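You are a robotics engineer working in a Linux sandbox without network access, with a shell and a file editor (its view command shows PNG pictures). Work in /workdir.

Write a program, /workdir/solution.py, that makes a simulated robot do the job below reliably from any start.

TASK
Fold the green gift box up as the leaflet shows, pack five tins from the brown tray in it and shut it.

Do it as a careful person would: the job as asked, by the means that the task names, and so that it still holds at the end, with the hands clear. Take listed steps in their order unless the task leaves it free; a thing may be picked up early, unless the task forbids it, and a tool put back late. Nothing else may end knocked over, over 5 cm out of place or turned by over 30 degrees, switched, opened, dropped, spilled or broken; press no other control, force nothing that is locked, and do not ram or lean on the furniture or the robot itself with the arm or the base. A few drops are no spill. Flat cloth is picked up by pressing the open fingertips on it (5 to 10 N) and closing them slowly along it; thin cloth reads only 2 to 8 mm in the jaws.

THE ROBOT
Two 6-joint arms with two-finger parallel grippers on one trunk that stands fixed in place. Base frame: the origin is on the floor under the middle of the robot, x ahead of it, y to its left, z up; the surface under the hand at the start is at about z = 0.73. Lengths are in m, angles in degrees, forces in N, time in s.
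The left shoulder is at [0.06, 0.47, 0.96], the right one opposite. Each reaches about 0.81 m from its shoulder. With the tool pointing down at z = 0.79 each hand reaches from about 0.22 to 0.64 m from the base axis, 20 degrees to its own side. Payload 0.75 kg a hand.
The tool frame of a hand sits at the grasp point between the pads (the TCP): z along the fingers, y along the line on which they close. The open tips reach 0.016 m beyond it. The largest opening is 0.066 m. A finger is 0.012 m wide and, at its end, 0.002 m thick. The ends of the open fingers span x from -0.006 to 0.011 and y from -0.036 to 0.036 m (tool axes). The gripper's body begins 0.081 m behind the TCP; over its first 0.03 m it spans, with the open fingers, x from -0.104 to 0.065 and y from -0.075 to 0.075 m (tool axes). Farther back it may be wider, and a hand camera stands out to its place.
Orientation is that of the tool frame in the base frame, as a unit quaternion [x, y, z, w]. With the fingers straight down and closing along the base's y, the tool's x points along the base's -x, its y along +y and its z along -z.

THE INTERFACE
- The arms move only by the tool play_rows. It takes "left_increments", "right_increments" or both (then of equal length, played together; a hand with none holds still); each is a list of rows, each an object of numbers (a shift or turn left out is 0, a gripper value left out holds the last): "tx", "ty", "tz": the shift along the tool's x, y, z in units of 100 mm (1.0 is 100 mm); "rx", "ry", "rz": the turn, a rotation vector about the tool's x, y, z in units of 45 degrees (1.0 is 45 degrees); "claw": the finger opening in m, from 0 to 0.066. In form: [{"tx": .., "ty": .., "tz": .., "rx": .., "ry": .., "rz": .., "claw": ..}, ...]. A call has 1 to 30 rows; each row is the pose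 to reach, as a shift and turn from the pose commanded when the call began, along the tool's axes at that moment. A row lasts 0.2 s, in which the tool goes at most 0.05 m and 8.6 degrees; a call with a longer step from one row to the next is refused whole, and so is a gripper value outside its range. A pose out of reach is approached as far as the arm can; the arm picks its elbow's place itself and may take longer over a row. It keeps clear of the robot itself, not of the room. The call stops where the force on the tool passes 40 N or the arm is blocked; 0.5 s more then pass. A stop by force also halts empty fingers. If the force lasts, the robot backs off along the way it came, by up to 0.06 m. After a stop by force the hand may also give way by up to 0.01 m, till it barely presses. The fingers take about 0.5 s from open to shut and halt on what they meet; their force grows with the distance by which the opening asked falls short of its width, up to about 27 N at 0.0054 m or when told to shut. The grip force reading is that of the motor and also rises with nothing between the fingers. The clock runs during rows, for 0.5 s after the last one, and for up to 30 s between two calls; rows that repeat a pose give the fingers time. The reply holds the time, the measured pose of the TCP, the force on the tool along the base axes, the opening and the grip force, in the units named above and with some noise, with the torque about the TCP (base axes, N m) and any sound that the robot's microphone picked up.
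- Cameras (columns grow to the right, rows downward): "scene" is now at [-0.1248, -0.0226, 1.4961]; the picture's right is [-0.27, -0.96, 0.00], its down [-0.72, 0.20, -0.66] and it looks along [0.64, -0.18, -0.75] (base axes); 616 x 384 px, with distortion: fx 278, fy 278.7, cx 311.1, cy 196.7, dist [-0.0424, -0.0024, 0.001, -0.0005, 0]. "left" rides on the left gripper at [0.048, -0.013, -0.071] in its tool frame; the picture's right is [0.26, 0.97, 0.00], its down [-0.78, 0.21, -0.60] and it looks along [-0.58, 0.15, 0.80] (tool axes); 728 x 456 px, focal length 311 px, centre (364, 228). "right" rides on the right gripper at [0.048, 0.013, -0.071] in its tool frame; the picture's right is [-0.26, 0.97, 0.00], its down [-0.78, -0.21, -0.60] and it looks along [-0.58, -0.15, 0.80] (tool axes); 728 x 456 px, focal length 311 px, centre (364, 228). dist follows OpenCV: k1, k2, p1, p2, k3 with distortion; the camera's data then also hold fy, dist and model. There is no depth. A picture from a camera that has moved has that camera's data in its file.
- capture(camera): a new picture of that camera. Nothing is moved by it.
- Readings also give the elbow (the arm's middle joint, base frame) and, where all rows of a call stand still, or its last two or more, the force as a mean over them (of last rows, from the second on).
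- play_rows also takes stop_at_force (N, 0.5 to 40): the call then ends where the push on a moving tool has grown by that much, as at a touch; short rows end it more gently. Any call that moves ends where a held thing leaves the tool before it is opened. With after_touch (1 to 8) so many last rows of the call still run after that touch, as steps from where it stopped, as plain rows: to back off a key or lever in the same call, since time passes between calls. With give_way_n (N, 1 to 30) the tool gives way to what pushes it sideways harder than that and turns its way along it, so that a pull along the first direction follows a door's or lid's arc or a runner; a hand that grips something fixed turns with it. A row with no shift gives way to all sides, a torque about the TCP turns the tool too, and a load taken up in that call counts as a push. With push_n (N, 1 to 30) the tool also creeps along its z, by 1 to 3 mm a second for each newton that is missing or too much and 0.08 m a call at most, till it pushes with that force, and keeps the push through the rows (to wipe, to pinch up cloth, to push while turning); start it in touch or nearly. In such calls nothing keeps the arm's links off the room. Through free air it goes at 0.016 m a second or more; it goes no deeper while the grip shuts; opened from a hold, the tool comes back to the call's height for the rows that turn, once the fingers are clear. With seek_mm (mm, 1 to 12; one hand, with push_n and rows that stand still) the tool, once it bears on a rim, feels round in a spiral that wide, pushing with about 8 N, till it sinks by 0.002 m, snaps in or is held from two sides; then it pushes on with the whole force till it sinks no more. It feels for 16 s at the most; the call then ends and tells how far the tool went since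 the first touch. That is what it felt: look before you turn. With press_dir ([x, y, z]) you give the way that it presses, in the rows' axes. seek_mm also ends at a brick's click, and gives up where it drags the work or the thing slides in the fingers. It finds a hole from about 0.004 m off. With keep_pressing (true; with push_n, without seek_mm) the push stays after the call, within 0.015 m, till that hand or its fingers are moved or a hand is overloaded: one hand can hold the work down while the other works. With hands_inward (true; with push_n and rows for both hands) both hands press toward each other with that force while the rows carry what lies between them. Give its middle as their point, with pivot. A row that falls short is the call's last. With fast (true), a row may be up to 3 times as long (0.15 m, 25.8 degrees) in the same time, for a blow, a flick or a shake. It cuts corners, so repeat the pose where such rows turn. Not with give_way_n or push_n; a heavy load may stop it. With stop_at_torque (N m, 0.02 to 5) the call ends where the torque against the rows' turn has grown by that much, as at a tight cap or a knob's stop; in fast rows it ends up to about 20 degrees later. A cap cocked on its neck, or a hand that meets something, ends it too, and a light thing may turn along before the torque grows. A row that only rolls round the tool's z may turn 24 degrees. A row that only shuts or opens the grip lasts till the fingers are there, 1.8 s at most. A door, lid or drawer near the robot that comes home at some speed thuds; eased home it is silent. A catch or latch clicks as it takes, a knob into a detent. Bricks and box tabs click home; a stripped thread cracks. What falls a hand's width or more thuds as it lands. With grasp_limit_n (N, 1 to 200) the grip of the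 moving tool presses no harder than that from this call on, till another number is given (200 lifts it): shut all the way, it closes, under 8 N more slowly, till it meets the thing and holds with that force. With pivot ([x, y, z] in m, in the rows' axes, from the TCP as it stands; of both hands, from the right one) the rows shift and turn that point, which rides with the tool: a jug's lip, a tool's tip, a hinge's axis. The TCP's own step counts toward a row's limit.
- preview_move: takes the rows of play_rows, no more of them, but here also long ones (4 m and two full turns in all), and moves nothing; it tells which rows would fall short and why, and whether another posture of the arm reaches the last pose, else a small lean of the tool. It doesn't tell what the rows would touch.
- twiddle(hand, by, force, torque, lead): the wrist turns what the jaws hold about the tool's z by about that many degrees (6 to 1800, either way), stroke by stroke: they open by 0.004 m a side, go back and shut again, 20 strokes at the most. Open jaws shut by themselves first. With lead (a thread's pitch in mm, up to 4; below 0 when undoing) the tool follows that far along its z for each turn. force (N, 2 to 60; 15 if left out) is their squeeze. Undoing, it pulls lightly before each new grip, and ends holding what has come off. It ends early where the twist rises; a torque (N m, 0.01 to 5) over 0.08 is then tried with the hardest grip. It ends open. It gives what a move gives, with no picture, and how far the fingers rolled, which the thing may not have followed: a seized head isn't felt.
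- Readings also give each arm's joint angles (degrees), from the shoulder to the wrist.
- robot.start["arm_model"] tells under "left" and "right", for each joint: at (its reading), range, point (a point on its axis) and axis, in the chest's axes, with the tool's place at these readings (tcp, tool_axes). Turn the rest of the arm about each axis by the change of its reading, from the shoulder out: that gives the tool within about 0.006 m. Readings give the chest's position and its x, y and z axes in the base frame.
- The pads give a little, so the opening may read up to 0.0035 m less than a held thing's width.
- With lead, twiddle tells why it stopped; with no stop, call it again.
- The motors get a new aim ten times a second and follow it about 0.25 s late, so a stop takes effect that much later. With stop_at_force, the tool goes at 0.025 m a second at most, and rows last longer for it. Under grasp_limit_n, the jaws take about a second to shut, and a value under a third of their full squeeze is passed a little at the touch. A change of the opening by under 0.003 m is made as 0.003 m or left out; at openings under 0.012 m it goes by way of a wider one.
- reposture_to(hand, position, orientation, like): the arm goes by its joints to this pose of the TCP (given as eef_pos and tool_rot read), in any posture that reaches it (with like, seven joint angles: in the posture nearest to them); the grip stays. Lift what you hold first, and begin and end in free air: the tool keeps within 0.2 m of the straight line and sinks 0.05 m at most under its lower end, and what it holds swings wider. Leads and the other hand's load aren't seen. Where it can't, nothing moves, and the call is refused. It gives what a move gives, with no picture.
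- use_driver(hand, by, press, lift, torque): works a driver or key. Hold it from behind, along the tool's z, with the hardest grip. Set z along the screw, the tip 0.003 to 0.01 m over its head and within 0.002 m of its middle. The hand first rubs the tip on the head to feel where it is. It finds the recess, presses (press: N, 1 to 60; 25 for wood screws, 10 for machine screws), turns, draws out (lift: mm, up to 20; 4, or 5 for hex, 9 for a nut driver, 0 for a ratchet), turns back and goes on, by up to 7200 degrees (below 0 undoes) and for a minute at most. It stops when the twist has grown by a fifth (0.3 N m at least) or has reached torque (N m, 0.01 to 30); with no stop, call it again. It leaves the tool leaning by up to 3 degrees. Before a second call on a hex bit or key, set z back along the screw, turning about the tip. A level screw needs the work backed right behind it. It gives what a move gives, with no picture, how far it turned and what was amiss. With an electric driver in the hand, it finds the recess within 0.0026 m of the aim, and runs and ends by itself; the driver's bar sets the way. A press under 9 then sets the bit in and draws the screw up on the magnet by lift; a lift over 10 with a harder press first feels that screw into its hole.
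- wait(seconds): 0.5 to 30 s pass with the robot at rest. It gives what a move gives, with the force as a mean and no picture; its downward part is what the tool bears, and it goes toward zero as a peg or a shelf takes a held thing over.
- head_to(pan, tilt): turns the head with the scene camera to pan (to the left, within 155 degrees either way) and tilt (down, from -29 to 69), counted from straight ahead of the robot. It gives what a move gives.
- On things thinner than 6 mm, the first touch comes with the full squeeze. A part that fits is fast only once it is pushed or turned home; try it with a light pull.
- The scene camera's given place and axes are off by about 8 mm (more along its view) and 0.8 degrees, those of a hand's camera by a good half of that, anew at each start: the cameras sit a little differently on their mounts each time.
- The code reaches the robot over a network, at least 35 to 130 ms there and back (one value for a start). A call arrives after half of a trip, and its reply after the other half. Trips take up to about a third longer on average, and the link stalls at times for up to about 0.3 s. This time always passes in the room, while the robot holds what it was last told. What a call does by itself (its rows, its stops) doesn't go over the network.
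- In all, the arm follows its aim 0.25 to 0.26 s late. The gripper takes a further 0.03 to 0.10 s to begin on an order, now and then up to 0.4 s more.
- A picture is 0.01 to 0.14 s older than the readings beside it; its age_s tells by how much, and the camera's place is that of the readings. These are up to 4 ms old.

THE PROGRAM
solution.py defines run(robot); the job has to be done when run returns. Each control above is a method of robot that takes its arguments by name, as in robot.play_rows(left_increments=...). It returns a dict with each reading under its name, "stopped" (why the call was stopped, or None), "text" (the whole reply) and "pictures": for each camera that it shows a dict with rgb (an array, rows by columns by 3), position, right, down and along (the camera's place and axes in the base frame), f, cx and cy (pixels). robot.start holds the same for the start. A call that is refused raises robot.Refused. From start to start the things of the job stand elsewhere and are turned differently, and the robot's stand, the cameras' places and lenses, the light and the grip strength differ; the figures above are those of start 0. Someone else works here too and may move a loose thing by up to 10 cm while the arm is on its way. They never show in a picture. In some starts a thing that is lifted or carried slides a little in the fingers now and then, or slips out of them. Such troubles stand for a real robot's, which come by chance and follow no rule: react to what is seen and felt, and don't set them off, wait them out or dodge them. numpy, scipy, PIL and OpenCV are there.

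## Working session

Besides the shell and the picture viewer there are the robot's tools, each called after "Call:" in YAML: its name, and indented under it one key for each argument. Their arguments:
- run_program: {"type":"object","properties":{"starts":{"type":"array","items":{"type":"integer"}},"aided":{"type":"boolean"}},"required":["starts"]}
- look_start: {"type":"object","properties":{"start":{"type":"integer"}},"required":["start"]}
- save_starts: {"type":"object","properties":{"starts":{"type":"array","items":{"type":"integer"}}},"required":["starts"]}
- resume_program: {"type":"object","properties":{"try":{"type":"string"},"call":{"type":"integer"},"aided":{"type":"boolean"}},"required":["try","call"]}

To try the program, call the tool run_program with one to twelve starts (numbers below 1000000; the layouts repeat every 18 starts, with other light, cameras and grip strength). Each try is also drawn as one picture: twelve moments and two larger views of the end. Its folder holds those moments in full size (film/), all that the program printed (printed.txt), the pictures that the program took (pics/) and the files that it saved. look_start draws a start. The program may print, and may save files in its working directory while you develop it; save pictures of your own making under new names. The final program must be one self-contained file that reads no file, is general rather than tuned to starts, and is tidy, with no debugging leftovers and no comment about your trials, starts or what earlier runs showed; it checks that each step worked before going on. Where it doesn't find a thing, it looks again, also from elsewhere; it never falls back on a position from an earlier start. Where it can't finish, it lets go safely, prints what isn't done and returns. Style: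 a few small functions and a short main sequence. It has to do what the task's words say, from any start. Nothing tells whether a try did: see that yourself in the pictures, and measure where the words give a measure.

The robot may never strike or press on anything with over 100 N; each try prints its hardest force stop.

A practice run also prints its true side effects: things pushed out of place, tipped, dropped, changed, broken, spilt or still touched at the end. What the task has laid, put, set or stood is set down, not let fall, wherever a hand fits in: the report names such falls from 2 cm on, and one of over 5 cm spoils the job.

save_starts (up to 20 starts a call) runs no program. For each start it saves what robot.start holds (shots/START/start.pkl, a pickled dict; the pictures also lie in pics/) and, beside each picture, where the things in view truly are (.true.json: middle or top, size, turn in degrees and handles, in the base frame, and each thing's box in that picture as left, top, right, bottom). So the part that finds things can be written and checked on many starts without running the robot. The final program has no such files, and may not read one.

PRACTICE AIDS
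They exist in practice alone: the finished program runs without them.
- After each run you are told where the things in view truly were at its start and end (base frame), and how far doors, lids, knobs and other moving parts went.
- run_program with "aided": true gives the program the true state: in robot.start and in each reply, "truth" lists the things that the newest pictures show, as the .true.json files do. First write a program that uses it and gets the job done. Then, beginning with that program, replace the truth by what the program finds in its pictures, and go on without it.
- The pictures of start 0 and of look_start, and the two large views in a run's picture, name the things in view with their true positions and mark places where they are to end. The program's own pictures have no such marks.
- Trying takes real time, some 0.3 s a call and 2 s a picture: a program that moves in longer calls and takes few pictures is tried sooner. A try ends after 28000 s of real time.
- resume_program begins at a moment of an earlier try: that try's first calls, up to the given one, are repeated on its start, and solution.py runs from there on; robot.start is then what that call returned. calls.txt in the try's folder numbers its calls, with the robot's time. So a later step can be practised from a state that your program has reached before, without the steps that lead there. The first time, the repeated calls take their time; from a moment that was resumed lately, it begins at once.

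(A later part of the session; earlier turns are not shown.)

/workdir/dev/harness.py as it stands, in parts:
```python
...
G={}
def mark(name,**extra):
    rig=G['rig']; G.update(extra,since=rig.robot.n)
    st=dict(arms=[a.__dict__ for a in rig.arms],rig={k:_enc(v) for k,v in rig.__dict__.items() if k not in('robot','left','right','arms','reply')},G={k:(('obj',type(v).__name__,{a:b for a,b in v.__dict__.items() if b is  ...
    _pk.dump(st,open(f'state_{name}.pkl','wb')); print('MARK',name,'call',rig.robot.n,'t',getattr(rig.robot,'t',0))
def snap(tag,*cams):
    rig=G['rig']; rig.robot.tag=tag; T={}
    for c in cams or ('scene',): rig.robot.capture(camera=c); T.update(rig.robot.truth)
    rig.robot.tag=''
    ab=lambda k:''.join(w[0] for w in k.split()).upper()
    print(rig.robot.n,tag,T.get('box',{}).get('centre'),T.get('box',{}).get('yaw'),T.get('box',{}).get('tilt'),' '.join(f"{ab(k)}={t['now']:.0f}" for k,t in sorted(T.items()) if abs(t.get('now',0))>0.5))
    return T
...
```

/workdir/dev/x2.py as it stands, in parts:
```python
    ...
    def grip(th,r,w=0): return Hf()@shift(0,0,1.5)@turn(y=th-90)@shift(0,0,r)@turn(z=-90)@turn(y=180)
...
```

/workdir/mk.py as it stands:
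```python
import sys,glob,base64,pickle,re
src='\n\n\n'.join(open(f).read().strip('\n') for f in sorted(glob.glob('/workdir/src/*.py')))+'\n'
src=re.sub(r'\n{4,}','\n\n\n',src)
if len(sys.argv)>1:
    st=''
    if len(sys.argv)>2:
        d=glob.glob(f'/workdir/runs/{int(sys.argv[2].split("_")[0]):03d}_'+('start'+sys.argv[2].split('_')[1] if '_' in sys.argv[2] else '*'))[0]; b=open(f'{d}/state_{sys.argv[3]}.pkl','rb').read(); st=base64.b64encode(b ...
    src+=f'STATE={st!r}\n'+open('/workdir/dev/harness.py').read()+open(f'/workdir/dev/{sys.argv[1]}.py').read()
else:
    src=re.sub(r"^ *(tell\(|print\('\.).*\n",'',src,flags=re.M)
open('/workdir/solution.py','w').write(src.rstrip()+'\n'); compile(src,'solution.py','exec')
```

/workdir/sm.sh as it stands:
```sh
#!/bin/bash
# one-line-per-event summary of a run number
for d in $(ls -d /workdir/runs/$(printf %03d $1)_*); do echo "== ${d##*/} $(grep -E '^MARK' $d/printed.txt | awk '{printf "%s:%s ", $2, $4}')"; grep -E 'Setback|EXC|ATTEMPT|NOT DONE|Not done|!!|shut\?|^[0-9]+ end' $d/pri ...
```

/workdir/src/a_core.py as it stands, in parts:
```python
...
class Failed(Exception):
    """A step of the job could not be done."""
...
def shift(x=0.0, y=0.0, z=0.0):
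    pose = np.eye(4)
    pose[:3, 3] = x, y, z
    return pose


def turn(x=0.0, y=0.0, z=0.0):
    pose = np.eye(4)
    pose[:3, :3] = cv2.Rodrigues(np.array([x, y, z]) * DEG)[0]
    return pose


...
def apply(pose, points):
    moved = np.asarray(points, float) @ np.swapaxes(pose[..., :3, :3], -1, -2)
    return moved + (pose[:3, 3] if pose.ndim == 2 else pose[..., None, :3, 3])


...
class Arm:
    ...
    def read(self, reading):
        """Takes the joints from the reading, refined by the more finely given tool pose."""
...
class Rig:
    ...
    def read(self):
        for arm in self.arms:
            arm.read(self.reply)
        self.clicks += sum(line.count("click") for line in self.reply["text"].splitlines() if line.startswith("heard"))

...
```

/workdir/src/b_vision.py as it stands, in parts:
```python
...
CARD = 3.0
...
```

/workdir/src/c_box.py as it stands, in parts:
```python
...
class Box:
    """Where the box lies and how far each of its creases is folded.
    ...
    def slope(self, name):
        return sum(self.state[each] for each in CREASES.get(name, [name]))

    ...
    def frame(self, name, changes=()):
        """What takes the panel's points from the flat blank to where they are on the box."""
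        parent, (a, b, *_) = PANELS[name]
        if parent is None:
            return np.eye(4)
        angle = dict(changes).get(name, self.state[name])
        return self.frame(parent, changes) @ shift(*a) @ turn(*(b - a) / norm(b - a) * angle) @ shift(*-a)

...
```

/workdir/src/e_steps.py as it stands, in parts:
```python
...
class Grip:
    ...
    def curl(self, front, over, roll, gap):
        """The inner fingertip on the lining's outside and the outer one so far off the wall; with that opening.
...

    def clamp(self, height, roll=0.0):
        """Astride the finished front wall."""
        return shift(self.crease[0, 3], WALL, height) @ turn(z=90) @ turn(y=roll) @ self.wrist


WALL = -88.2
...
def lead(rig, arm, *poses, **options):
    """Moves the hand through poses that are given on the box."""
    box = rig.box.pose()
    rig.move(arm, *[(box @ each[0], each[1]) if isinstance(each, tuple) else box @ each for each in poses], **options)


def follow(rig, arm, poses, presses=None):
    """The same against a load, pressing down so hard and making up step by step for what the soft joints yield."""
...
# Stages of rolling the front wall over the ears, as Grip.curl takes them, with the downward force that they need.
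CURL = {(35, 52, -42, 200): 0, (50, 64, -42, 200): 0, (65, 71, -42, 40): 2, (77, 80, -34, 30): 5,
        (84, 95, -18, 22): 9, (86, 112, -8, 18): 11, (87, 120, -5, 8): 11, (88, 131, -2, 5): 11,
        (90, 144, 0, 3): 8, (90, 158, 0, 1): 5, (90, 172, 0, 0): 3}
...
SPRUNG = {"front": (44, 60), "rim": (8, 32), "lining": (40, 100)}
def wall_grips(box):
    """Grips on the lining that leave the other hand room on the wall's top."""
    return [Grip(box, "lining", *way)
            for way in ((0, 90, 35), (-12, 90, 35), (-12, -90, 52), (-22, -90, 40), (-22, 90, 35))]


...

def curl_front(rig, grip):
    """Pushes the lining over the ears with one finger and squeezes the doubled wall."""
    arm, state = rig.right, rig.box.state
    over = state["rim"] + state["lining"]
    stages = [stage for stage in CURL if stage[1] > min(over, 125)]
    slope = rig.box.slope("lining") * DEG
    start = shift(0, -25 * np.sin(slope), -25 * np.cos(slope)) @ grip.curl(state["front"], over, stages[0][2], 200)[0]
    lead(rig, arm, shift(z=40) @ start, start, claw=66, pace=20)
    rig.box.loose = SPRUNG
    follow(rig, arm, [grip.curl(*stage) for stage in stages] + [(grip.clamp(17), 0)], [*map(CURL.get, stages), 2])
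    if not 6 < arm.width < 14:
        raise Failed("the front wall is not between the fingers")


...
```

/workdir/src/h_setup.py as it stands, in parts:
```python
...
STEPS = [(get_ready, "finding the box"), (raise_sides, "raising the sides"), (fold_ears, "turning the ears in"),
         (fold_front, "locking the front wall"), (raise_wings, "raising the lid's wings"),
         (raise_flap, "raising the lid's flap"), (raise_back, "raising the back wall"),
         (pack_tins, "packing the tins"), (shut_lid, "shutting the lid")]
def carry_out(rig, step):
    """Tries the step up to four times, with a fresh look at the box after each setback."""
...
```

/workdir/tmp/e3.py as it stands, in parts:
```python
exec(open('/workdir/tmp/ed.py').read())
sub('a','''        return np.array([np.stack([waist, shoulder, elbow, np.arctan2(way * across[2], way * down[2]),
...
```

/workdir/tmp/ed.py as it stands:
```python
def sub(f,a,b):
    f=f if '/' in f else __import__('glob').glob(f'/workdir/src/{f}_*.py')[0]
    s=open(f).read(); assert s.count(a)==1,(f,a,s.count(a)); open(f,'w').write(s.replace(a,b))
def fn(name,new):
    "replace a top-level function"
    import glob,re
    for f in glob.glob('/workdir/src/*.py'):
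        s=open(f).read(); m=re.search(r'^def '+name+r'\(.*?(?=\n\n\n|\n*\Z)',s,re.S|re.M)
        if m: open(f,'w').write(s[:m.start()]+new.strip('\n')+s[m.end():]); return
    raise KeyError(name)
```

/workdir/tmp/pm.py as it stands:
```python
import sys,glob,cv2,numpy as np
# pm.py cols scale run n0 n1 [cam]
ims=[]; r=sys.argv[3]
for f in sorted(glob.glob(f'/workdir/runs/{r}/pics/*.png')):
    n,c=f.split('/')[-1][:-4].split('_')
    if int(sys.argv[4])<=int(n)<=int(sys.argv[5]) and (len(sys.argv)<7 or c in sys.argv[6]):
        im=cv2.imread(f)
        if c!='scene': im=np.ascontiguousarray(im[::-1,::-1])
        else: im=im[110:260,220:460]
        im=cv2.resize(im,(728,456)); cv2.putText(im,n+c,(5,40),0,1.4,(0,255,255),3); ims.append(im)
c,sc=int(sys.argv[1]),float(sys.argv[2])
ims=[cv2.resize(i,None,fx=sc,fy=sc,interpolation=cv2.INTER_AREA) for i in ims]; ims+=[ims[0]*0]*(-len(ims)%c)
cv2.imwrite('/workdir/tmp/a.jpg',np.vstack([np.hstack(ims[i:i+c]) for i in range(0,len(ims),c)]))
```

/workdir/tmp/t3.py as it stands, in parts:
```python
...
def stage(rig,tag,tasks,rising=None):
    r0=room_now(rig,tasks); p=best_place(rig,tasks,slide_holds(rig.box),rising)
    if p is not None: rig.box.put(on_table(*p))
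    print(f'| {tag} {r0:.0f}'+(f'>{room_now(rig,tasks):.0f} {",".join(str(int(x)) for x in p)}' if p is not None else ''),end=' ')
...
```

View /workdir/tmp/a.jpg

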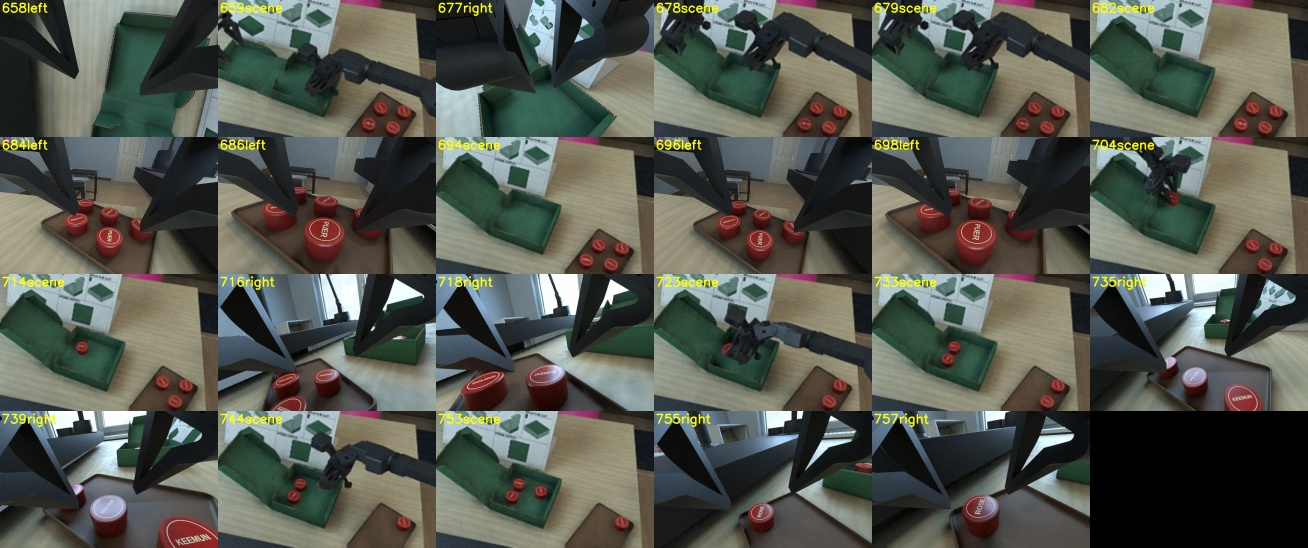

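```bash
cd /workdir; python3 tmp/pm.py 3 0.5 075_start182 760 789; awk '$1>=735 && $1<=762{printf "%s:%s:%s ", $1,$2,substr($4,1,4)}' runs/075_start182/calls.txt; cat > dev/all.py <<'EOF'
def experiment(rig):
    G['snaps']=('curl',)
    for i,(step,name) in enumerate(STEPS):
        if i<G.get('next',0): continue
        if not carry_out(rig,step): print('NOT DONE',name); break
        mark(step.__name__.split('_')[1],next=i+1)
        if i==LAST: break
    snap('end')
LAST=9
EOF
```

```text
735:1278.2:play 736:1279.6:play 737:1280.5:play 738:1281.3:play 739:1283.1:play 740:1288.0:play 741:1288.1:capt 742:1291.8:play 743:1291.8:capt 744:1293.2:play 745:1294.2:play 746:1294.2:capt 747:1295.4:play 748:1296.4:play 749:1297.9:play 750:1302.3:play 751:1303.1:play 752:1304.2:play 753:1310.0:play 754:1310.0:capt 755:1310.6:capt 756:1315.0:play 757:1315.1:capt 758:1315.2:capt 759:1317.8:play 760:1318.8:play 761:1319.5:play 762:1323.5:play 
```

View /workdir/tmp/a.jpg

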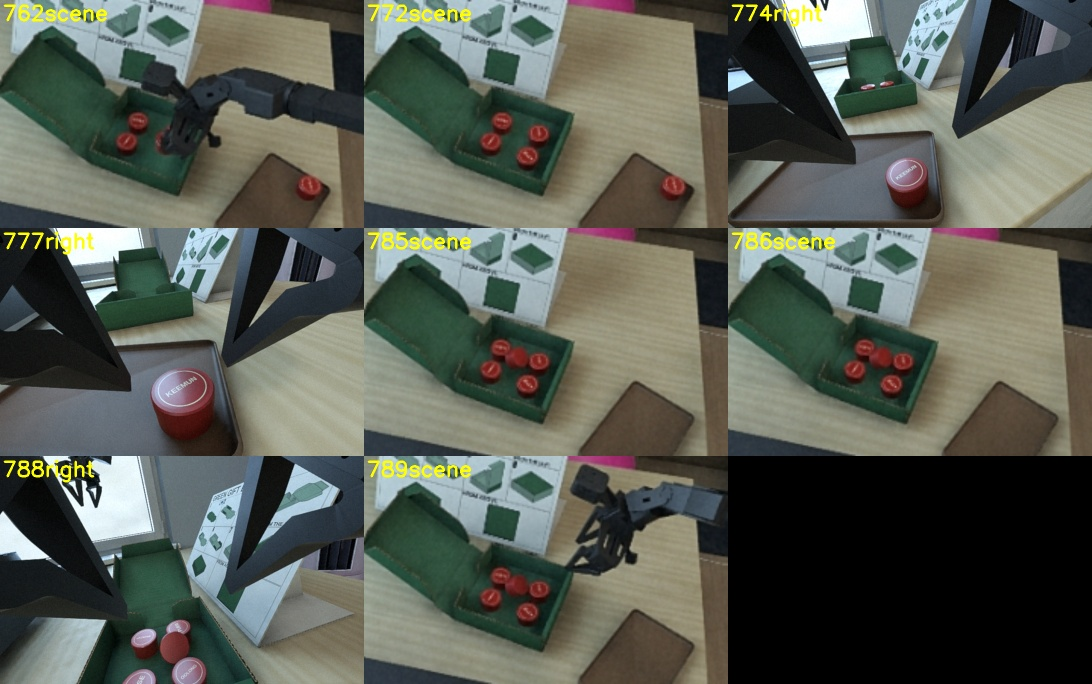

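```bash
cd /workdir; cp solution.py old/final_075.py; cp -r src old/src13; python3 mk.py all
```

```text
(no output)
```

Call:
run_program:
  starts: [189,207,225,243,182,188,203,205]
  aided: true

```text
start 189: the program ran to its end; ended at 1335 s after 717 calls; force stops 0; side effects: none; picture: runs/076_start189/film.png
truly, at the start (base frame, m): green gift box middle [0.327, 0.263, 0.731], turned 4.0 degrees; tin middle [0.373, -0.025, 0.749], turned 28.0 degrees; green gift box inside top [0.327, 0.265, 0.733], turned 4.0 degrees; tin middle [0.345, -0.091, 0.749], turned -22.0 degrees; tin middle [0.417, -0.082, 0.749], turned 3.0 degrees; tin middle [0.389, -0.148, 0.749], turned -47.0 degrees; tin middle [0.318, -0.158, 0.749], turned -72.0 degrees; green gift box front wall middle [0.335, 0.147, 0.731], turned to -0.0 degrees (shut 90.0, open 0.0); green gift box wall top middle [0.337, 0.118, 0.731], turned to -0.0 degrees (shut 90.0, open 0.0); green gift box right front ear middle [0.446, 0.153, 0.731], turned to -0.0 degrees (shut 90.0, open 0.0); green gift box inner wall middle [0.339, 0.09, 0.731], turned to 0.0 degrees (shut 90.0, open 0.0); brown tray middle [0.374, -0.103, 0.737], turned -22.0 degrees; green gift box right side middle [0.439, 0.271, 0.731], turned to 0.0 degrees (shut 90.0, open 0.0); green gift box left front ear middle [0.224, 0.138, 0.731], turned to -0.0 degrees (shut 90.0, open 0.0); green gift box left side middle [0.216, 0.256, 0.731], turned to 0.0 degrees (shut 90.0, open 0.0); gift box leaflet middle [0.643, 0.288, 0.863], turned -109.0 degrees
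truly, at the end (base frame, m): yellow t-shirt middle [0.533, 0.785, 0.741], its own corners (two of the hem, then the upper outer ends) [[0.643, 0.813, 0.743], [0.642, 0.737, 0.738], [0.563, 0.719, 0.739], [0.562, 0.848, 0.741]], the middle of its top edge [0.645, 0.79, 0.739], 28% lying open; green gift box back wall middle [0.362, 0.229, 0.757], turned to 88.9 degrees (shut 90.0, open 0.0)
truly, parts that move: green gift box front wall turns from 90 (shut) to 0 (open) degrees: -0 at the start, -1.3 to 90.9 on the way, 89.4 at the end; green gift box wall top turns from 90 (shut) to 0 (open) degrees: -0 at the start, -1.3 to 90.7 on the way, 88.9 at the end; green gift box right front ear turns from 90 (shut) to 0 (open) degrees: -0 at the start, -1.4 to 139.8 on the way, 89.6 at the end; green gift box inner wall turns from 90 (shut) to 0 (open) degrees: 0 at the start, -0.1 to 127.3 on the way, 90.3 at the end; green gift box right side turns from 90 (shut) to 0 (open) degrees: 0 at the start, 0 to 135.4 on the way, 89.5 at the end; green gift box left front ear turns from 90 (shut) to 0 (open) degrees: -0 at the start, -0 to 139.5 on the way, 89.6 at the end; green gift box left side turns from 90 (shut) to 0 (open) degrees: 0 at the start, 0 to 133.1 on the way, 89.5 at the end; green gift box lid flap turns from 90 (shut) to 0 (open) degrees: 0 at the start, 0 to 135.3 on the way, 86.8 at the end
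                                                                                                                                                                                                                                                                                                                                                                                                                                                                                                                                                                                                                                                                                                                                                                                                                                                                                                                                                                                                                                                                                                                                                                                                                                                                                                                                                                                                                                                                                                                                                                                                                                                                                                                                                                                                                                                                                                                                                                                                                                                                                                                                                                                                                                                                                                                                                                                                                                                                                                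                                                                                                  .

start 207: the program ran to its end; ended at 1407 s after 828 calls; force stops 1, the hardest at 40 N; side effects: none; picture: runs/076_start207/film.png
truly, at the start (base frame, m): green gift box middle [0.327, 0.263, 0.731], turned 4.0 degrees; tin middle [0.373, -0.025, 0.749], turned 28.0 degrees; green gift box inside top [0.327, 0.265, 0.733], turned 4.0 degrees; tin middle [0.345, -0.091, 0.749], turned -22.0 degrees; tin middle [0.417, -0.082, 0.749], turned 3.0 degrees; tin middle [0.389, -0.148, 0.749], turned -47.0 degrees; tin middle [0.318, -0.158, 0.749], turned -72.0 degrees; brown tray middle [0.374, -0.103, 0.737], turned -22.0 degrees; green gift box front wall middle [0.335, 0.147, 0.731], turned to -0.0 degrees (shut 90.0, open 0.0); green gift box wall top middle [0.337, 0.118, 0.731], turned to -0.0 degrees (shut 90.0, open 0.0); green gift box inner wall middle [0.339, 0.09, 0.731], turned to 0.0 degrees (shut 90.0, open 0.0); green gift box left front ear middle [0.224, 0.138, 0.731], turned to -0.0 degrees (shut 90.0, open 0.0); green gift box left side middle [0.216, 0.256, 0.731], turned to 0.0 degrees (shut 90.0, open 0.0); green gift box right front ear middle [0.446, 0.153, 0.731], turned to -0.0 degrees (shut 90.0, open 0.0); green gift box right side middle [0.439, 0.271, 0.731], turned to 0.0 degrees (shut 90.0, open 0.0); green gift box back wall middle [0.319, 0.38, 0.731], turned to -0.0 degrees (shut 90.0, open 0.0)
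truly, at the end (base frame, m): yellow t-shirt middle [0.533, 0.785, 0.741], its own corners (two of the hem, then the upper outer ends) [[0.643, 0.813, 0.743], [0.642, 0.737, 0.738], [0.563, 0.719, 0.739], [0.562, 0.848, 0.741]], the middle of its top edge [0.645, 0.79, 0.739], 28% lying open; green gift box back wall middle [0.352, 0.23, 0.757], turned to 89.1 degrees (shut 90.0, open 0.0)
truly, parts that move: green gift box front wall turns from 90 (shut) to 0 (open) degrees: -0 at the start, -3.2 to 91.4 on the way, 89.4 at the end; green gift box wall top turns from 90 (shut) to 0 (open) degrees: -0 at the start, -1.6 to 91.3 on the way, 89.7 at the end; green gift box inner wall turns from 90 (shut) to 0 (open) degrees: 0 at the start, -0.1 to 122.8 on the way, 89.5 at the end; green gift box left front ear turns from 90 (shut) to 0 (open) degrees: -0 at the start, -0.7 to 140.2 on the way, 89.6 at the end; green gift box left side turns from 90 (shut) to 0 (open) degrees: 0 at the start, 0 to 134.8 on the way, 89.5 at the end; green gift box right front ear turns from 90 (shut) to 0 (open) degrees: -0 at the start, -0.8 to 139.6 on the way, 89.6 at the end; green gift box right side turns from 90 (shut) to 0 (open) degrees: 0 at the start, 0 to 134.8 on the way, 89.5 at the end; green gift box back wall turns from 90 (shut) to 0 (open) degrees: -0 at the start, -1.8 to 89.1 on the way, 89.1 at the end
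                                                                                                                                                                                                                                                                                                                                                                                                                                                                                                                                                                                                                                                                                                                                                                                                                                                                                                                                                                                                                                                                                                                                                                                                                                                                                                                                                                                                                                                                                                                                                                                                                                                                                                                                                                                                                                                                                                                                                                                                                                                                                                                                                                                                                                                                                                                                                                                                                                                                                                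                                                                                                  .

start 225: the program ran to its end; ended at 1384 s after 806 calls; force stops 2, the hardest at 40 N; side effects: none; picture: runs/076_start225/film.png
truly, at the start (base frame, m): green gift box middle [0.327, 0.263, 0.731], turned 4.0 degrees; tin middle [0.373, -0.025, 0.749], turned 28.0 degrees; green gift box inside top [0.327, 0.265, 0.733], turned 4.0 degrees; tin middle [0.345, -0.092, 0.749], turned -22.0 degrees; tin middle [0.416, -0.082, 0.749], turned 3.0 degrees; tin middle [0.389, -0.148, 0.749], turned -47.0 degrees; tin middle [0.318, -0.158, 0.749], turned -72.0 degrees; brown tray middle [0.374, -0.103, 0.737], turned -22.0 degrees; green gift box front wall middle [0.335, 0.147, 0.731], turned to -0.0 degrees (shut 90.0, open 0.0); green gift box wall top middle [0.337, 0.118, 0.731], turned to -0.0 degrees (shut 90.0, open 0.0); green gift box right front ear middle [0.446, 0.153, 0.731], turned to -0.0 degrees (shut 90.0, open 0.0); green gift box right side middle [0.439, 0.271, 0.731], turned to 0.0 degrees (shut 90.0, open 0.0); green gift box inner wall middle [0.339, 0.09, 0.731], turned to 0.0 degrees (shut 90.0, open 0.0); green gift box left front ear middle [0.224, 0.138, 0.731], turned to -0.0 degrees (shut 90.0, open 0.0); green gift box left side middle [0.216, 0.256, 0.731], turned to 0.0 degrees (shut 90.0, open 0.0); green gift box back wall middle [0.319, 0.38, 0.731], turned to -0.0 degrees (shut 90.0, open 0.0)
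truly, at the end (base frame, m): green gift box back wall middle [0.361, 0.236, 0.757], turned to 88.5 degrees (shut 90.0, open 0.0); yellow t-shirt middle [0.533, 0.785, 0.741], its own corners (two of the hem, then the upper outer ends) [[0.643, 0.813, 0.743], [0.642, 0.737, 0.738], [0.563, 0.719, 0.739], [0.563, 0.848, 0.741]], the middle of its top edge [0.645, 0.79, 0.739], 28% lying open
truly, parts that move: green gift box front wall turns from 90 (shut) to 0 (open) degrees: -0 at the start, -2.2 to 92.7 on the way, 89.4 at the end; green gift box wall top turns from 90 (shut) to 0 (open) degrees: -0 at the start, -1.4 to 90.6 on the way, 89 at the end; green gift box right front ear turns from 90 (shut) to 0 (open) degrees: -0 at the start, -0.3 to 140.1 on the way, 89.6 at the end; green gift box right side turns from 90 (shut) to 0 (open) degrees: 0 at the start, 0 to 134 on the way, 89.5 at the end; green gift box inner wall turns from 90 (shut) to 0 (open) degrees: 0 at the start, 0 to 123.2 on the way, 90.2 at the end; green gift box left front ear turns from 90 (shut) to 0 (open) degrees: -0 at the start, -0.4 to 140.2 on the way, 89.6 at the end; green gift box left side turns from 90 (shut) to 0 (open) degrees: 0 at the start, 0 to 132.9 on the way, 89.5 at the end; green gift box back wall turns from 90 (shut) to 0 (open) degrees: -0 at the start, -1.8 to 88.5 on the way, 88.5 at the end
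                                                                                                                                                                                                                                                                                                                                                                                                                                                                                                                                                                                                                                                                                                                                                                                                                                                                                                                                                                                                                                                                                                                                                                                                                                                                                                                                                                                                                                                                                                                                                                                                                                                                                                                                                                                                                                                                                                                                                                                                                                                                                                                                                                                                                                                                                                                                                                                                                                                                                                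                                                                                                  .

start 243: the program ran to its end; ended at 1392 s after 793 calls; force stops 0; side effects: none; picture: runs/076_start243/film.png
truly, at the start (base frame, m): green gift box middle [0.327, 0.263, 0.731], turned 4.0 degrees; tin middle [0.373, -0.025, 0.749], turned 28.0 degrees; green gift box inside top [0.327, 0.265, 0.733], turned 4.0 degrees; tin middle [0.345, -0.091, 0.749], turned -22.0 degrees; tin middle [0.417, -0.082, 0.749], turned 3.0 degrees; tin middle [0.389, -0.148, 0.749], turned -47.0 degrees; tin middle [0.318, -0.158, 0.749], turned -72.0 degrees; brown tray middle [0.374, -0.103, 0.737], turned -22.0 degrees; green gift box inner wall middle [0.339, 0.09, 0.731], turned to 0.0 degrees (shut 90.0, open 0.0); green gift box front wall middle [0.335, 0.147, 0.731], turned to -0.0 degrees (shut 90.0, open 0.0); green gift box wall top middle [0.337, 0.118, 0.731], turned to -0.0 degrees (shut 90.0, open 0.0); green gift box right side middle [0.439, 0.271, 0.731], turned to 0.0 degrees (shut 90.0, open 0.0); green gift box right front ear middle [0.446, 0.153, 0.731], turned to -0.0 degrees (shut 90.0, open 0.0); green gift box left side middle [0.216, 0.256, 0.731], turned to 0.0 degrees (shut 90.0, open 0.0); green gift box back wall middle [0.319, 0.38, 0.731], turned to -0.0 degrees (shut 90.0, open 0.0); green gift box left front ear middle [0.224, 0.138, 0.731], turned to -0.0 degrees (shut 90.0, open 0.0)
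truly, at the end (base frame, m): yellow t-shirt middle [0.533, 0.785, 0.741], its own corners (two of the hem, then the upper outer ends) [[0.643, 0.813, 0.743], [0.642, 0.737, 0.738], [0.563, 0.719, 0.739], [0.562, 0.848, 0.741]], the middle of its top edge [0.645, 0.79, 0.739], 28% lying open; green gift box back wall middle [0.357, 0.231, 0.757], turned to 88.7 degrees (shut 90.0, open 0.0)
truly, parts that move: green gift box inner wall turns from 90 (shut) to 0 (open) degrees: 0 at the start, 0 to 122.5 on the way, 90.6 at the end; green gift box front wall turns from 90 (shut) to 0 (open) degrees: -0 at the start, -2.4 to 91 on the way, 89.4 at the end; green gift box wall top turns from 90 (shut) to 0 (open) degrees: -0 at the start, -1.5 to 90.2 on the way, 88.6 at the end; green gift box right side turns from 90 (shut) to 0 (open) degrees: 0 at the start, 0 to 134.2 on the way, 89.5 at the end; green gift box right front ear turns from 90 (shut) to 0 (open) degrees: -0 at the start, -1.2 to 139.8 on the way, 89.6 at the end; green gift box left side turns from 90 (shut) to 0 (open) degrees: 0 at the start, 0 to 133.1 on the way, 89.5 at the end; green gift box back wall turns from 90 (shut) to 0 (open) degrees: -0 at the start, -1.9 to 88.7 on the way, 88.7 at the end; green gift box left front ear turns from 90 (shut) to 0 (open) degrees: -0 at the start, -0 to 140.1 on the way, 89.6 at the end
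                                                                                                                                                                                                                                                                                                                                                                                                                                                                                                                                                                                                                                                                                                                                                                                                                                                                                                                                                                                                                                                                                                                                                                                                                                                                                                                                                                                                                                                                                                                                                                                                                                                                                                                                                                                                                                                                                                                                                                                                                                                                                                                                                                                                                                                                                                                                                                                                                                                                                                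                                                                                                  .

start 182: the program ran to its end; ended at 1501 s after 828 calls; force stops 1, the hardest at 40 N; side effects: none; picture: runs/076_start182/film.png
truly, at the start (base frame, m): green gift box middle [0.305, 0.266, 0.731], turned 18.0 degrees; tin middle [0.3, -0.11, 0.749], turned 88.0 degrees; green gift box inside top [0.304, 0.267, 0.733], turned 18.0 degrees; tin middle [0.367, -0.215, 0.749], turned 13.0 degrees; tin middle [0.364, -0.143, 0.749], turned 38.0 degrees; tin middle [0.239, -0.148, 0.749], turned 113.0 degrees; tin middle [0.303, -0.182, 0.749], turned 63.0 degrees; green gift box wall top middle [0.35, 0.128, 0.731], turned to -0.0 degrees (shut 90.0, open 0.0); green gift box inner wall middle [0.358, 0.101, 0.731], turned to 0.0 degrees (shut 90.0, open 0.0); green gift box front wall middle [0.341, 0.155, 0.731], turned to -0.0 degrees (shut 90.0, open 0.0); green gift box right front ear middle [0.447, 0.188, 0.731], turned to -0.0 degrees (shut 90.0, open 0.0); green gift box left front ear middle [0.235, 0.119, 0.731], turned to -0.0 degrees (shut 90.0, open 0.0); green gift box right side middle [0.411, 0.3, 0.731], turned to 0.0 degrees (shut 90.0, open 0.0); green gift box left side middle [0.199, 0.231, 0.731], turned to 0.0 degrees (shut 90.0, open 0.0); gift box leaflet middle [0.668, 0.25, 0.863], turned -98.0 degrees; brown tray middle [0.317, -0.154, 0.737], turned 63.0 degrees
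truly, at the end (base frame, m): green gift box middle [0.437, 0.103, 0.731], turned -4.0 degrees; yellow t-shirt middle [0.533, 0.785, 0.741], its own corners (two of the hem, then the upper outer ends) [[0.643, 0.813, 0.743], [0.642, 0.737, 0.738], [0.563, 0.719, 0.739], [0.563, 0.848, 0.741]], the middle of its top edge [0.645, 0.79, 0.739], 28% lying open
truly, parts that move: green gift box wall top turns from 90 (shut) to 0 (open) degrees: -0 at the start, -1.7 to 90.3 on the way, 88.7 at the end; green gift box inner wall turns from 90 (shut) to 0 (open) degrees: 0 at the start, 0 to 122.3 on the way, 90.5 at the end; green gift box front wall turns from 90 (shut) to 0 (open) degrees: -0 at the start, -0.9 to 90.9 on the way, 89.4 at the end; green gift box right front ear turns from 90 (shut) to 0 (open) degrees: -0 at the start, -0.8 to 138.8 on the way, 89.6 at the end; green gift box left front ear turns from 90 (shut) to 0 (open) degrees: -0 at the start, -1.4 to 139.4 on the way, 89.6 at the end; green gift box right side turns from 90 (shut) to 0 (open) degrees: 0 at the start, 0 to 134.4 on the way, 89.6 at the end; green gift box left side turns from 90 (shut) to 0 (open) degrees: 0 at the start, 0 to 135.4 on the way, 89.6 at the end; green gift box right lid wing turns from 90 (shut) to 0 (open) degrees: 0 at the start, 0 to 157.3 on the way, 89.7 at the end
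                                                                                                                                                                                                                                                                                                                                                                                                                                                                                                                                                                                                                                                                                                                                                                                                                                                                                                                                                                                                                                                                                                                                                                                                                                                                                                                                                                                                                                                                                                                                                                                                                                                                                                                                                                                                                                                                                                                                                                                                                                                                                                                                                                                                                                                                                                                                                                                                                                                                                                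                                                                                                  .

start 188: the program ran to its end; ended at 1300 s after 742 calls; force stops 1, the hardest at 40 N; side effects: none; picture: runs/076_start188/film.png
truly, at the start (base frame, m): green gift box middle [0.388, 0.129, 0.731], turned 12.0 degrees; tin middle [0.299, -0.215, 0.749], turned 33.0 degrees; green gift box inside top [0.388, 0.131, 0.733], turned 12.0 degrees; tin middle [0.279, -0.284, 0.749], turned -17.0 degrees; tin middle [0.258, -0.353, 0.749], turned -67.0 degrees; tin middle [0.327, -0.336, 0.749], turned -42.0 degrees; tin middle [0.348, -0.267, 0.749], turned 8.0 degrees; green gift box left front ear middle [0.304, -0.009, 0.731], turned to -0.0 degrees (shut 90.0, open 0.0); green gift box front wall middle [0.413, 0.015, 0.731], turned to -0.0 degrees (shut 90.0, open 0.0); green gift box wall top middle [0.419, -0.012, 0.731], turned to -0.0 degrees (shut 90.0, open 0.0); green gift box inner wall middle [0.425, -0.04, 0.731], turned to 0.0 degrees (shut 90.0, open 0.0); brown tray middle [0.308, -0.293, 0.737], turned -17.0 degrees; green gift box left side middle [0.279, 0.105, 0.731], turned to 0.0 degrees (shut 90.0, open 0.0); green gift box right front ear middle [0.522, 0.039, 0.731], turned to -0.0 degrees (shut 90.0, open 0.0); green gift box right side middle [0.497, 0.153, 0.731], turned to 0.0 degrees (shut 90.0, open 0.0); green gift box left back ear middle [0.254, 0.219, 0.731], turned to 0.0 degrees (shut 90.0, open 0.0)
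truly, at the end (base frame, m): brown tray middle [0.308, -0.293, 0.737], turned -17.0 degrees; yellow t-shirt middle [0.583, 0.635, 0.741], its own corners (two of the hem, then the upper outer ends) [[0.693, 0.663, 0.743], [0.692, 0.587, 0.738], [0.613, 0.569, 0.739], [0.613, 0.698, 0.741]], the middle of its top edge [0.695, 0.64, 0.739], 28% lying open
truly, parts that move: green gift box left front ear turns from 90 (shut) to 0 (open) degrees: -0 at the start, -0.3 to 139.6 on the way, 89.6 at the end; green gift box front wall turns from 90 (shut) to 0 (open) degrees: -0 at the start, -1.7 to 91.2 on the way, 89.4 at the end; green gift box wall top turns from 90 (shut) to 0 (open) degrees: -0 at the start, -1.7 to 90.2 on the way, 88.5 at the end; green gift box inner wall turns from 90 (shut) to 0 (open) degrees: 0 at the start, -0.1 to 122.6 on the way, 90.7 at the end; green gift box left side turns from 90 (shut) to 0 (open) degrees: 0 at the start, 0 to 133.2 on the way, 89.4 at the end; green gift box right front ear turns from 90 (shut) to 0 (open) degrees: -0 at the start, -0.7 to 139.1 on the way, 89.6 at the end; green gift box right side turns from 90 (shut) to 0 (open) degrees: 0 at the start, 0 to 134.7 on the way, 89.4 at the end; green gift box left back ear turns from 90 (shut) to 0 (open) degrees: 0 at the start, -0.2 to 140.1 on the way, 84.3 at the end
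                                                                                                                                                                                                                                                                                                                                                                                                                                                                                                                                                                                                                                                                                                                                                                                                                                                                                                                                                                                                                                                                                                                                                                                                                                                                                                                                                                                                                                                                                                                                                                                                                                                                                                                                                                                                                                                                                                                                                                                                                                                                                                                                                                                                                                                                                                                                                                                                                                                                                                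                                                                                                  .

start 203: the program ran to its end; ended at 1479 s after 879 calls; force stops 2, the hardest at 44 N; side effects: none; picture: runs/076_start203/film.png
truly, at the start (base frame, m): green gift box middle [0.356, 0.345, 0.731], turned 27.0 degrees; tin middle [0.418, 0.015, 0.749], turned 20.0 degrees; green gift box inside top [0.355, 0.346, 0.733], turned 27.0 degrees; tin middle [0.382, -0.047, 0.749], turned -30.0 degrees; tin middle [0.418, -0.109, 0.749], turned -55.0 degrees; tin middle [0.346, -0.11, 0.749], turned -80.0 degrees; tin middle [0.454, -0.047, 0.749], turned -5.0 degrees; green gift box front wall middle [0.408, 0.24, 0.731], turned to -0.0 degrees (shut 90.0, open 0.0); green gift box left front ear middle [0.309, 0.19, 0.731], turned to -0.0 degrees (shut 90.0, open 0.0); green gift box wall top middle [0.421, 0.215, 0.731], turned to -0.0 degrees (shut 90.0, open 0.0); green gift box inner wall middle [0.433, 0.19, 0.731], turned to 0.0 degrees (shut 90.0, open 0.0); brown tray middle [0.409, -0.063, 0.737], turned -30.0 degrees; green gift box left side middle [0.256, 0.295, 0.731], turned to 0.0 degrees (shut 90.0, open 0.0); green gift box right front ear middle [0.508, 0.289, 0.731], turned to -0.0 degrees (shut 90.0, open 0.0); green gift box right side middle [0.456, 0.395, 0.731], turned to 0.0 degrees (shut 90.0, open 0.0); green gift box back wall middle [0.304, 0.449, 0.731], turned to -0.0 degrees (shut 90.0, open 0.0)
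truly, at the end (base frame, m): green gift box back wall middle [0.319, 0.249, 0.757], turned to 87.6 degrees (shut 90.0, open 0.0)
truly, parts that move: green gift box front wall turns from 90 (shut) to 0 (open) degrees: -0 at the start, -1.5 to 90.9 on the way, 89.4 at the end; green gift box left front ear turns from 90 (shut) to 0 (open) degrees: -0 at the start, -2.5 to 139.5 on the way, 89.6 at the end; green gift box wall top turns from 90 (shut) to 0 (open) degrees: -0 at the start, -1.3 to 89.7 on the way, 88.1 at the end; green gift box inner wall turns from 90 (shut) to 0 (open) degrees: 0 at the start, 0 to 122.3 on the way, 91.1 at the end; green gift box left side turns from 90 (shut) to 0 (open) degrees: 0 at the start, 0 to 136.3 on the way, 89.6 at the end; green gift box right front ear turns from 90 (shut) to 0 (open) degrees: -0 at the start, -0.7 to 139.5 on the way, 89.6 at the end; green gift box right side turns from 90 (shut) to 0 (open) degrees: 0 at the start, 0 to 133.9 on the way, 89.6 at the end; green gift box back wall turns from 90 (shut) to 0 (open) degrees: -0 at the start, -1 to 87.6 on the way, 87.6 at the end
                                                                                                                                                                                                                                                                                                                                                                                                                                                                                                                                                                                                                                                                                                                                                                                                                                                                                                                                                                                                                                                                                                                                                                                                                                                                              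                                                                                                                                                                                                                                                                                                                                                                                                                                                                                                                                                                                                                                                                                                                                                                                                                                                                                                                                                                                                                                                                                                                                                                                                                                                                                                                    .

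start 205: the program ran to its end; ended at 1352 s after 741 calls; force stops 0; side effects: none; picture: runs/076_start205/film.png
truly, at the start (base frame, m): green gift box middle [0.421, 0.257, 0.731], turned -15.0 degrees; tin middle [0.37, -0.096, 0.749], turned 147.0 degrees; green gift box inside top [0.422, 0.259, 0.733], turned -15.0 degrees; tin middle [0.513, -0.078, 0.749], turned 47.0 degrees; tin middle [0.441, -0.087, 0.749], turned 97.0 degrees; tin middle [0.398, -0.03, 0.749], turned 122.0 degrees; tin middle [0.469, -0.021, 0.749], turned 72.0 degrees; brown tray middle [0.437, -0.056, 0.737], turned 97.0 degrees; green gift box left front ear middle [0.284, 0.172, 0.731], turned to -0.0 degrees (shut 90.0, open 0.0); green gift box inner wall middle [0.377, 0.09, 0.731], turned to 0.0 degrees (shut 90.0, open 0.0); green gift box front wall middle [0.391, 0.144, 0.731], turned to -0.0 degrees (shut 90.0, open 0.0); green gift box wall top middle [0.384, 0.117, 0.731], turned to -0.0 degrees (shut 90.0, open 0.0); green gift box left side middle [0.313, 0.286, 0.731], turned to 0.0 degrees (shut 90.0, open 0.0); green gift box right front ear middle [0.499, 0.115, 0.731], turned to -0.0 degrees (shut 90.0, open 0.0); green gift box right side middle [0.529, 0.228, 0.731], turned to 0.0 degrees (shut 90.0, open 0.0); green gift box left back ear middle [0.343, 0.398, 0.731], turned to 0.0 degrees (shut 90.0, open 0.0)
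truly, at the end (base frame, m): green gift box back wall middle [0.328, 0.24, 0.757], turned to 87.6 degrees (shut 90.0, open 0.0)
truly, parts that move: green gift box left front ear turns from 90 (shut) to 0 (open) degrees: -0 at the start, -0.5 to 139.6 on the way, 89.6 at the end; green gift box inner wall turns from 90 (shut) to 0 (open) degrees: 0 at the start, 0 to 124.2 on the way, 89.8 at the end; green gift box front wall turns from 90 (shut) to 0 (open) degrees: -0 at the start, -3.5 to 92.3 on the way, 89.4 at the end; green gift box wall top turns from 90 (shut) to 0 (open) degrees: -0 at the start, -1.2 to 91 on the way, 89.4 at the end; green gift box left side turns from 90 (shut) to 0 (open) degrees: 0 at the start, 0 to 134.7 on the way, 89.6 at the end; green gift box right front ear turns from 90 (shut) to 0 (open) degrees: -0 at the start, -1.4 to 137.7 on the way, 89.6 at the end; green gift box right side turns from 90 (shut) to 0 (open) degrees: 0 at the start, 0 to 135.5 on the way, 89.6 at the end; green gift box left back ear turns from 90 (shut) to 0 (open) degrees: 0 at the start, -0.6 to 139.4 on the way, 84.2 at the end
                                                                                                                                                                                                                                                                                                                                                                                                                                                                                                                                                                                                                                                                                                                                                                                                                                                                                                                                                                                                                                                                                                                                                                                                                                                                           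                                                                                                                                                                                                                                                                                                                                                                                                                                                                                                                                                                                                                                                                                                                                                                                                                                                                                                                                                                                                                                                                                                                                                                                                                                                                                                                       .
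```

```bash
cd /workdir; ./sm.sh 76 7 | grep -v "heard: a click\|heard.*click"
```

```text
== 076_start182 ready:64 sides:191 ears:285 front:458 wings:597 flap:639 back:672 tins:772 lid:827 
ATTEMPT FAILED 552 the left arm: stopped in row 1 (left hand): the force on the tool passed its limit at 40 N 
828 end [0.437, 0.103, 0.731] -4.0 0 
== 076_start188 ready:64 sides:142 ears:237 front:413 wings:502 flap:540 back:585 tins:697 lid:741 
ATTEMPT FAILED 525 the left arm: stopped in row 2 (left hand): the force on the tool passed its limit at 40 N 
742 end None None None 
== 076_start189 ready:64 sides:157 ears:243 front:394 wings:491 flap:525 back:573 tins:673 lid:716 
717 end None None None BW=89
== 076_start203 ready:58 sides:190 ears:287 front:435 wings:627 flap:671 back:718 tins:834 lid:878 
ATTEMPT FAILED 512 the left arm: stopped in row 10 (left hand): the force on the tool passed its limit at 44 N 
ATTEMPT FAILED 607 the left arm: stopped in row 1 (left hand): the force on the tool passed its limit at 40 N 
879 end None None None BW=88
== 076_start205 ready:64 sides:161 ears:253 front:396 wings:506 flap:549 back:593 tins:697 lid:740 
741 end None None None BW=88
== 076_start207 ready:64 sides:193 ears:282 front:476 wings:573 flap:613 back:657 tins:784 lid:827 
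ATTEMPT FAILED 158 the left arm: stopped in row 2 (left hand): the force on the tool passed its limit at 40 N 
ATTEMPT FAILED 755 the tin is no longer there
828 end None None None BW=89
== 076_start225 ready:64 sides:213 ears:299 front:450 wings:549 flap:600 back:646 tins:761 lid:805 
ATTEMPT FAILED 175 the left arm: stopped in row 1 (left hand): the force on the tool passed its limit at 40 N 
ATTEMPT FAILED 583 the left arm: stopped in row 2 (left hand): the force on the tool passed its limit at 40 N 
ATTEMPT FAILED 660 the tin is not between the fingers
806 end None None None BW=88
== 076_start243 ready:64 sides:151 ears:237 front:404 wings:540 flap:589 back:633 tins:749 lid:792 
ATTEMPT FAILED 94 the left arm: stopped in row 10 (left hand): the held thing left the tool
ATTEMPT FAILED 678 the tin is no longer there
793 end None None None BW=89
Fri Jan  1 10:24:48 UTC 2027
```

```bash
cd /workdir; ls runs/075_start189/pics | grep png | tail -42 | sed 's/.png//' | tr '\n' ' '; python3 tmp/pm.py 3 0.62 075_start189 325 515 right
```

```text
322_scene 328_left 329_scene 331_left 332_scene 343_left 344_scene 352_left 353_scene 355_left 356_scene 362_left 363_scene 365_left 366_scene 372_right 373_scene 420_scene 422_left 423_scene 425_left 426_scene 433_right 434_scene 450_scene 452_left 453_scene 455_left 456_scene 462_left 463_scene 465_left 466_scene 472_right 473_scene 502_scene 504_left 505_scene 507_left 508_scene 514_right 515_scene 
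```

View /workdir/tmp/a.jpg

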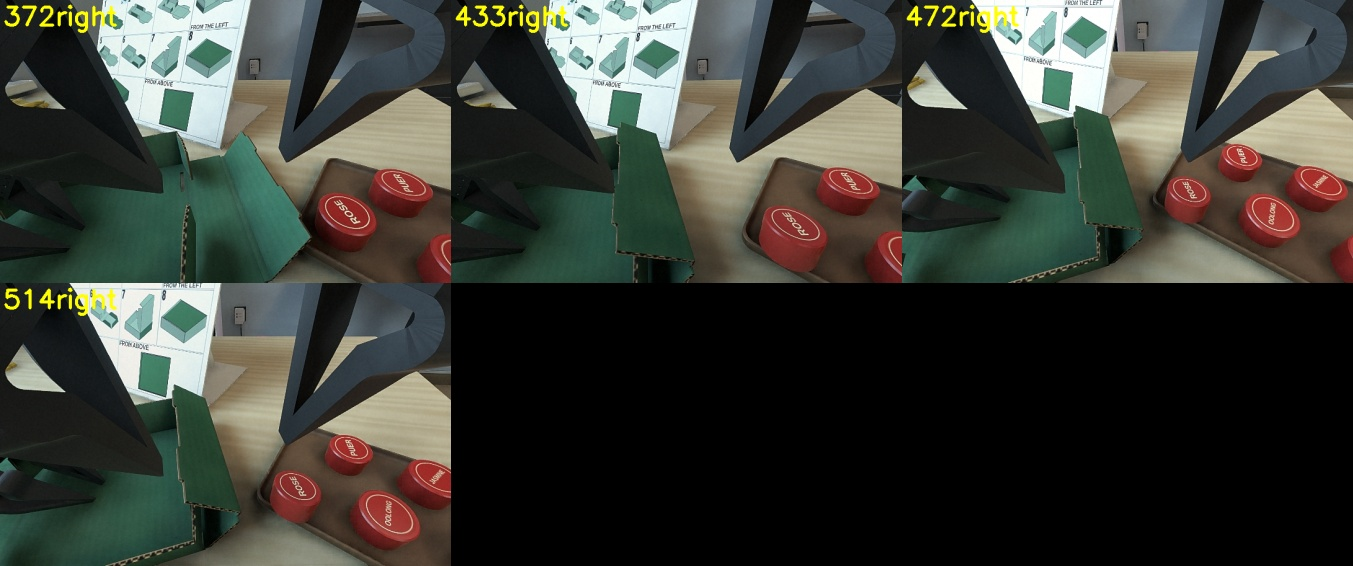

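```bash
cd /workdir; cat > tmp/e4.py <<'EOF'
exec(open('/workdir/tmp/ed.py').read())
sub('e','''    def clamp(self, height, roll=0.0):
        """Astride the finished front wall."""
        return shift(self.crease[0, 3], WALL, height) @ turn(z=90) @ turn(y=roll) @ self.wrist
''','''    def prop(self, front, opening):
        """The outer fingertip on the front wall's outside and the inner one above the lining; with that opening."""
        spot = self.box.frame("front", {"front": front}) @ self.crease @ shift(20, 0, -CARD / 2)
        return spot @ turn(y=-42 - front) @ shift(opening / 2) @ self.wrist, opening

    def clamp(self, height):
        """Astride the finished front wall."""
        return shift(self.crease[0, 3], WALL, height) @ turn(z=90) @ self.wrist
''')
sub('e','(35, 52, -42, 200): 0, (50, 64, -42, 200): 0','(35, 52, -42, 75): 0, (50, 64, -42, 60): 0')
fn('curl_front','''
def prop_front(rig, grip):
    """Stands a front wall that has sprung back up again, so that its lining does not drag the ears along."""
    start = shift(0, -9) @ grip.prop(rig.box.state["front"], 66)[0]
    lead(rig, rig.right, start @ shift(z=-55), start, claw=66, pace=15)
    follow(rig, rig.right, [grip.prop(*each) for each in ((70, 66), (86, 66), (87, 55), (87, 44))])


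def curl_front(rig, grip):
    """Pushes the lining over the ears with one finger and squeezes the doubled wall."""
    arm, state = rig.right, rig.box.state
    over = state["rim"] + state["lining"]
    if rig.box.slope("lining") < 115:
        stages = {stage: press for stage, press in CURL.items() if stage[1] > over}
        touch, opening = grip.curl(state["front"], over, *min(CURL)[2:])
        lead(rig, arm, shift(0, -25, 37) @ touch, shift(0, -25, -3) @ touch, claw=opening, pace=20)
    else:
        stages = {(*stage[:3], min(stage[3], 3)): press for stage, press in CURL.items() if stage[1] > 100}
        prop_front(rig, grip)
    rig.box.loose = SPRUNG
    follow(rig, arm, [grip.curl(*stage) for stage in stages] + [(grip.clamp(17), 0)], [*stages.values(), 2])
    if not 6 < arm.width < 14:
        raise Failed("the front wall is not between the fingers")
''')
EOF
python3 tmp/e4.py; cat > tmp/t45.py <<'EOF'
exec(open('/workdir/dev/lib.py').read())
b=Box((0,0,0)); g=wall_grips(b)[0]
def show(t,p,o): print(t,round(o),apply(p,[(0,o/2,0),(0,-o/2,0)])[:,1:].round().tolist())
p,o=g.curl(37,45,-42,200); show('old',shift(0,-25,-3)@p,o)
p,o=g.curl(37,45,-42,75); show('new',shift(0,-25,-3)@p,o)
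for s in list(CURL)[:8]: show(s,*g.curl(*s))
for s in ((52,66),(70,66),(86,66),(87,44)): show(s,*g.prop(*s))
EOF
python3 tmp/t45.py; sed -n '/MARK ears/,/MARK front/p' runs/076_start189/printed.txt | grep -A14 'choose right' | tail -14 | cut -c1-120
```

```text
old 66 [[-217.0, 24.0], [-168.0, 69.0]]
new 33 [[-193.0, 46.0], [-168.0, 69.0]]
(35, 52, -42, 75) 36 [[-168.0, 46.0], [-141.0, 70.0]]
(50, 64, -42, 60) 52 [[-153.0, 44.0], [-114.0, 79.0]]
(65, 71, -42, 40) 58 [[-133.0, 41.0], [-90.0, 79.0]]
(77, 80, -34, 30) 63 [[-123.0, 38.0], [-71.0, 73.0]]
(84, 95, -18, 22) 57 [[-115.0, 43.0], [-61.0, 60.0]]
(86, 112, -8, 18) 52 [[-111.0, 41.0], [-60.0, 49.0]]
(87, 120, -5, 8) 40 [[-101.0, 40.0], [-61.0, 43.0]]
(88, 131, -2, 5) 35 [[-98.0, 36.0], [-63.0, 37.0]]
(52, 66) 66 [[-115.0, 30.0], [-66.0, 74.0]]
(70, 66) 66 [[-106.0, 36.0], [-57.0, 80.0]]
(86, 66) 66 [[-96.0, 38.0], [-47.0, 82.0]]
(87, 44) 44 [[-95.0, 38.0], [-62.0, 68.0]]
. 304 see [312. 189.  20.] 
.  305 in     [[-29.3, 24.7], [-5.4, 30.2]] w 24.6 g 0.0 F [-4 -9  3] 
             front=15 rim=3 lining=64
             front=33 lining=50
             front=52 lining=36
             front=70 lining=22 fs=79
             rim=-0 lining=47 fs=79
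             front=51 rim=2 lining=59 fs=79
             front=63 rim=4 lining=69 fs=79 ffe=83
             front=72 lining=84 fs=78 ffe=85
             front=84 lining=89 nfe=100 fs=78 ffe=94
             front=89 lining=91 nfe=108
             front=90 lining=120 ns=84 nfe=90
             front=90 rim=17 lining=120 ns=85 nfe=90 fs=85
```

```bash
cd /workdir; sed -i 's/start = shift(0, -9) @ grip.prop/start = shift(0, -7) @ grip.prop/' src/e_steps.py; cat > dev/curltest.py <<'EOF'
_curl=curl_front
def curl_front(rig,grip):
    G['k']=k=G.get('k',0)+1
    global follow
    f=follow
    def part(rig,arm,poses,presses=None):
        f(rig,arm,poses[:8],presses); raise Failed('sabotage')
    if k==1: follow=part
    print('CURL',k,grip.way)
    try: _curl(rig,grip)
    finally: follow=f; print('CURLED',k,rig.right.width)
    if k==2: raise Failed('sabotage')
_stand2=stand_back
def stand_back(rig):
    _stand2(rig); mark(f"sprung{G.get('k',0)}")
def experiment(rig):
    G['snaps']=('curl',)
    for i,(step,name) in enumerate(STEPS[:4]):
        if i<G.get('next',0): continue
        if not carry_out(rig,step): print('NOT DONE',name); break
        mark(step.__name__.split('_')[1],next=i+1)
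    snap('end')
EOF
python3 mk.py curltest
```

```text
(no output)
```

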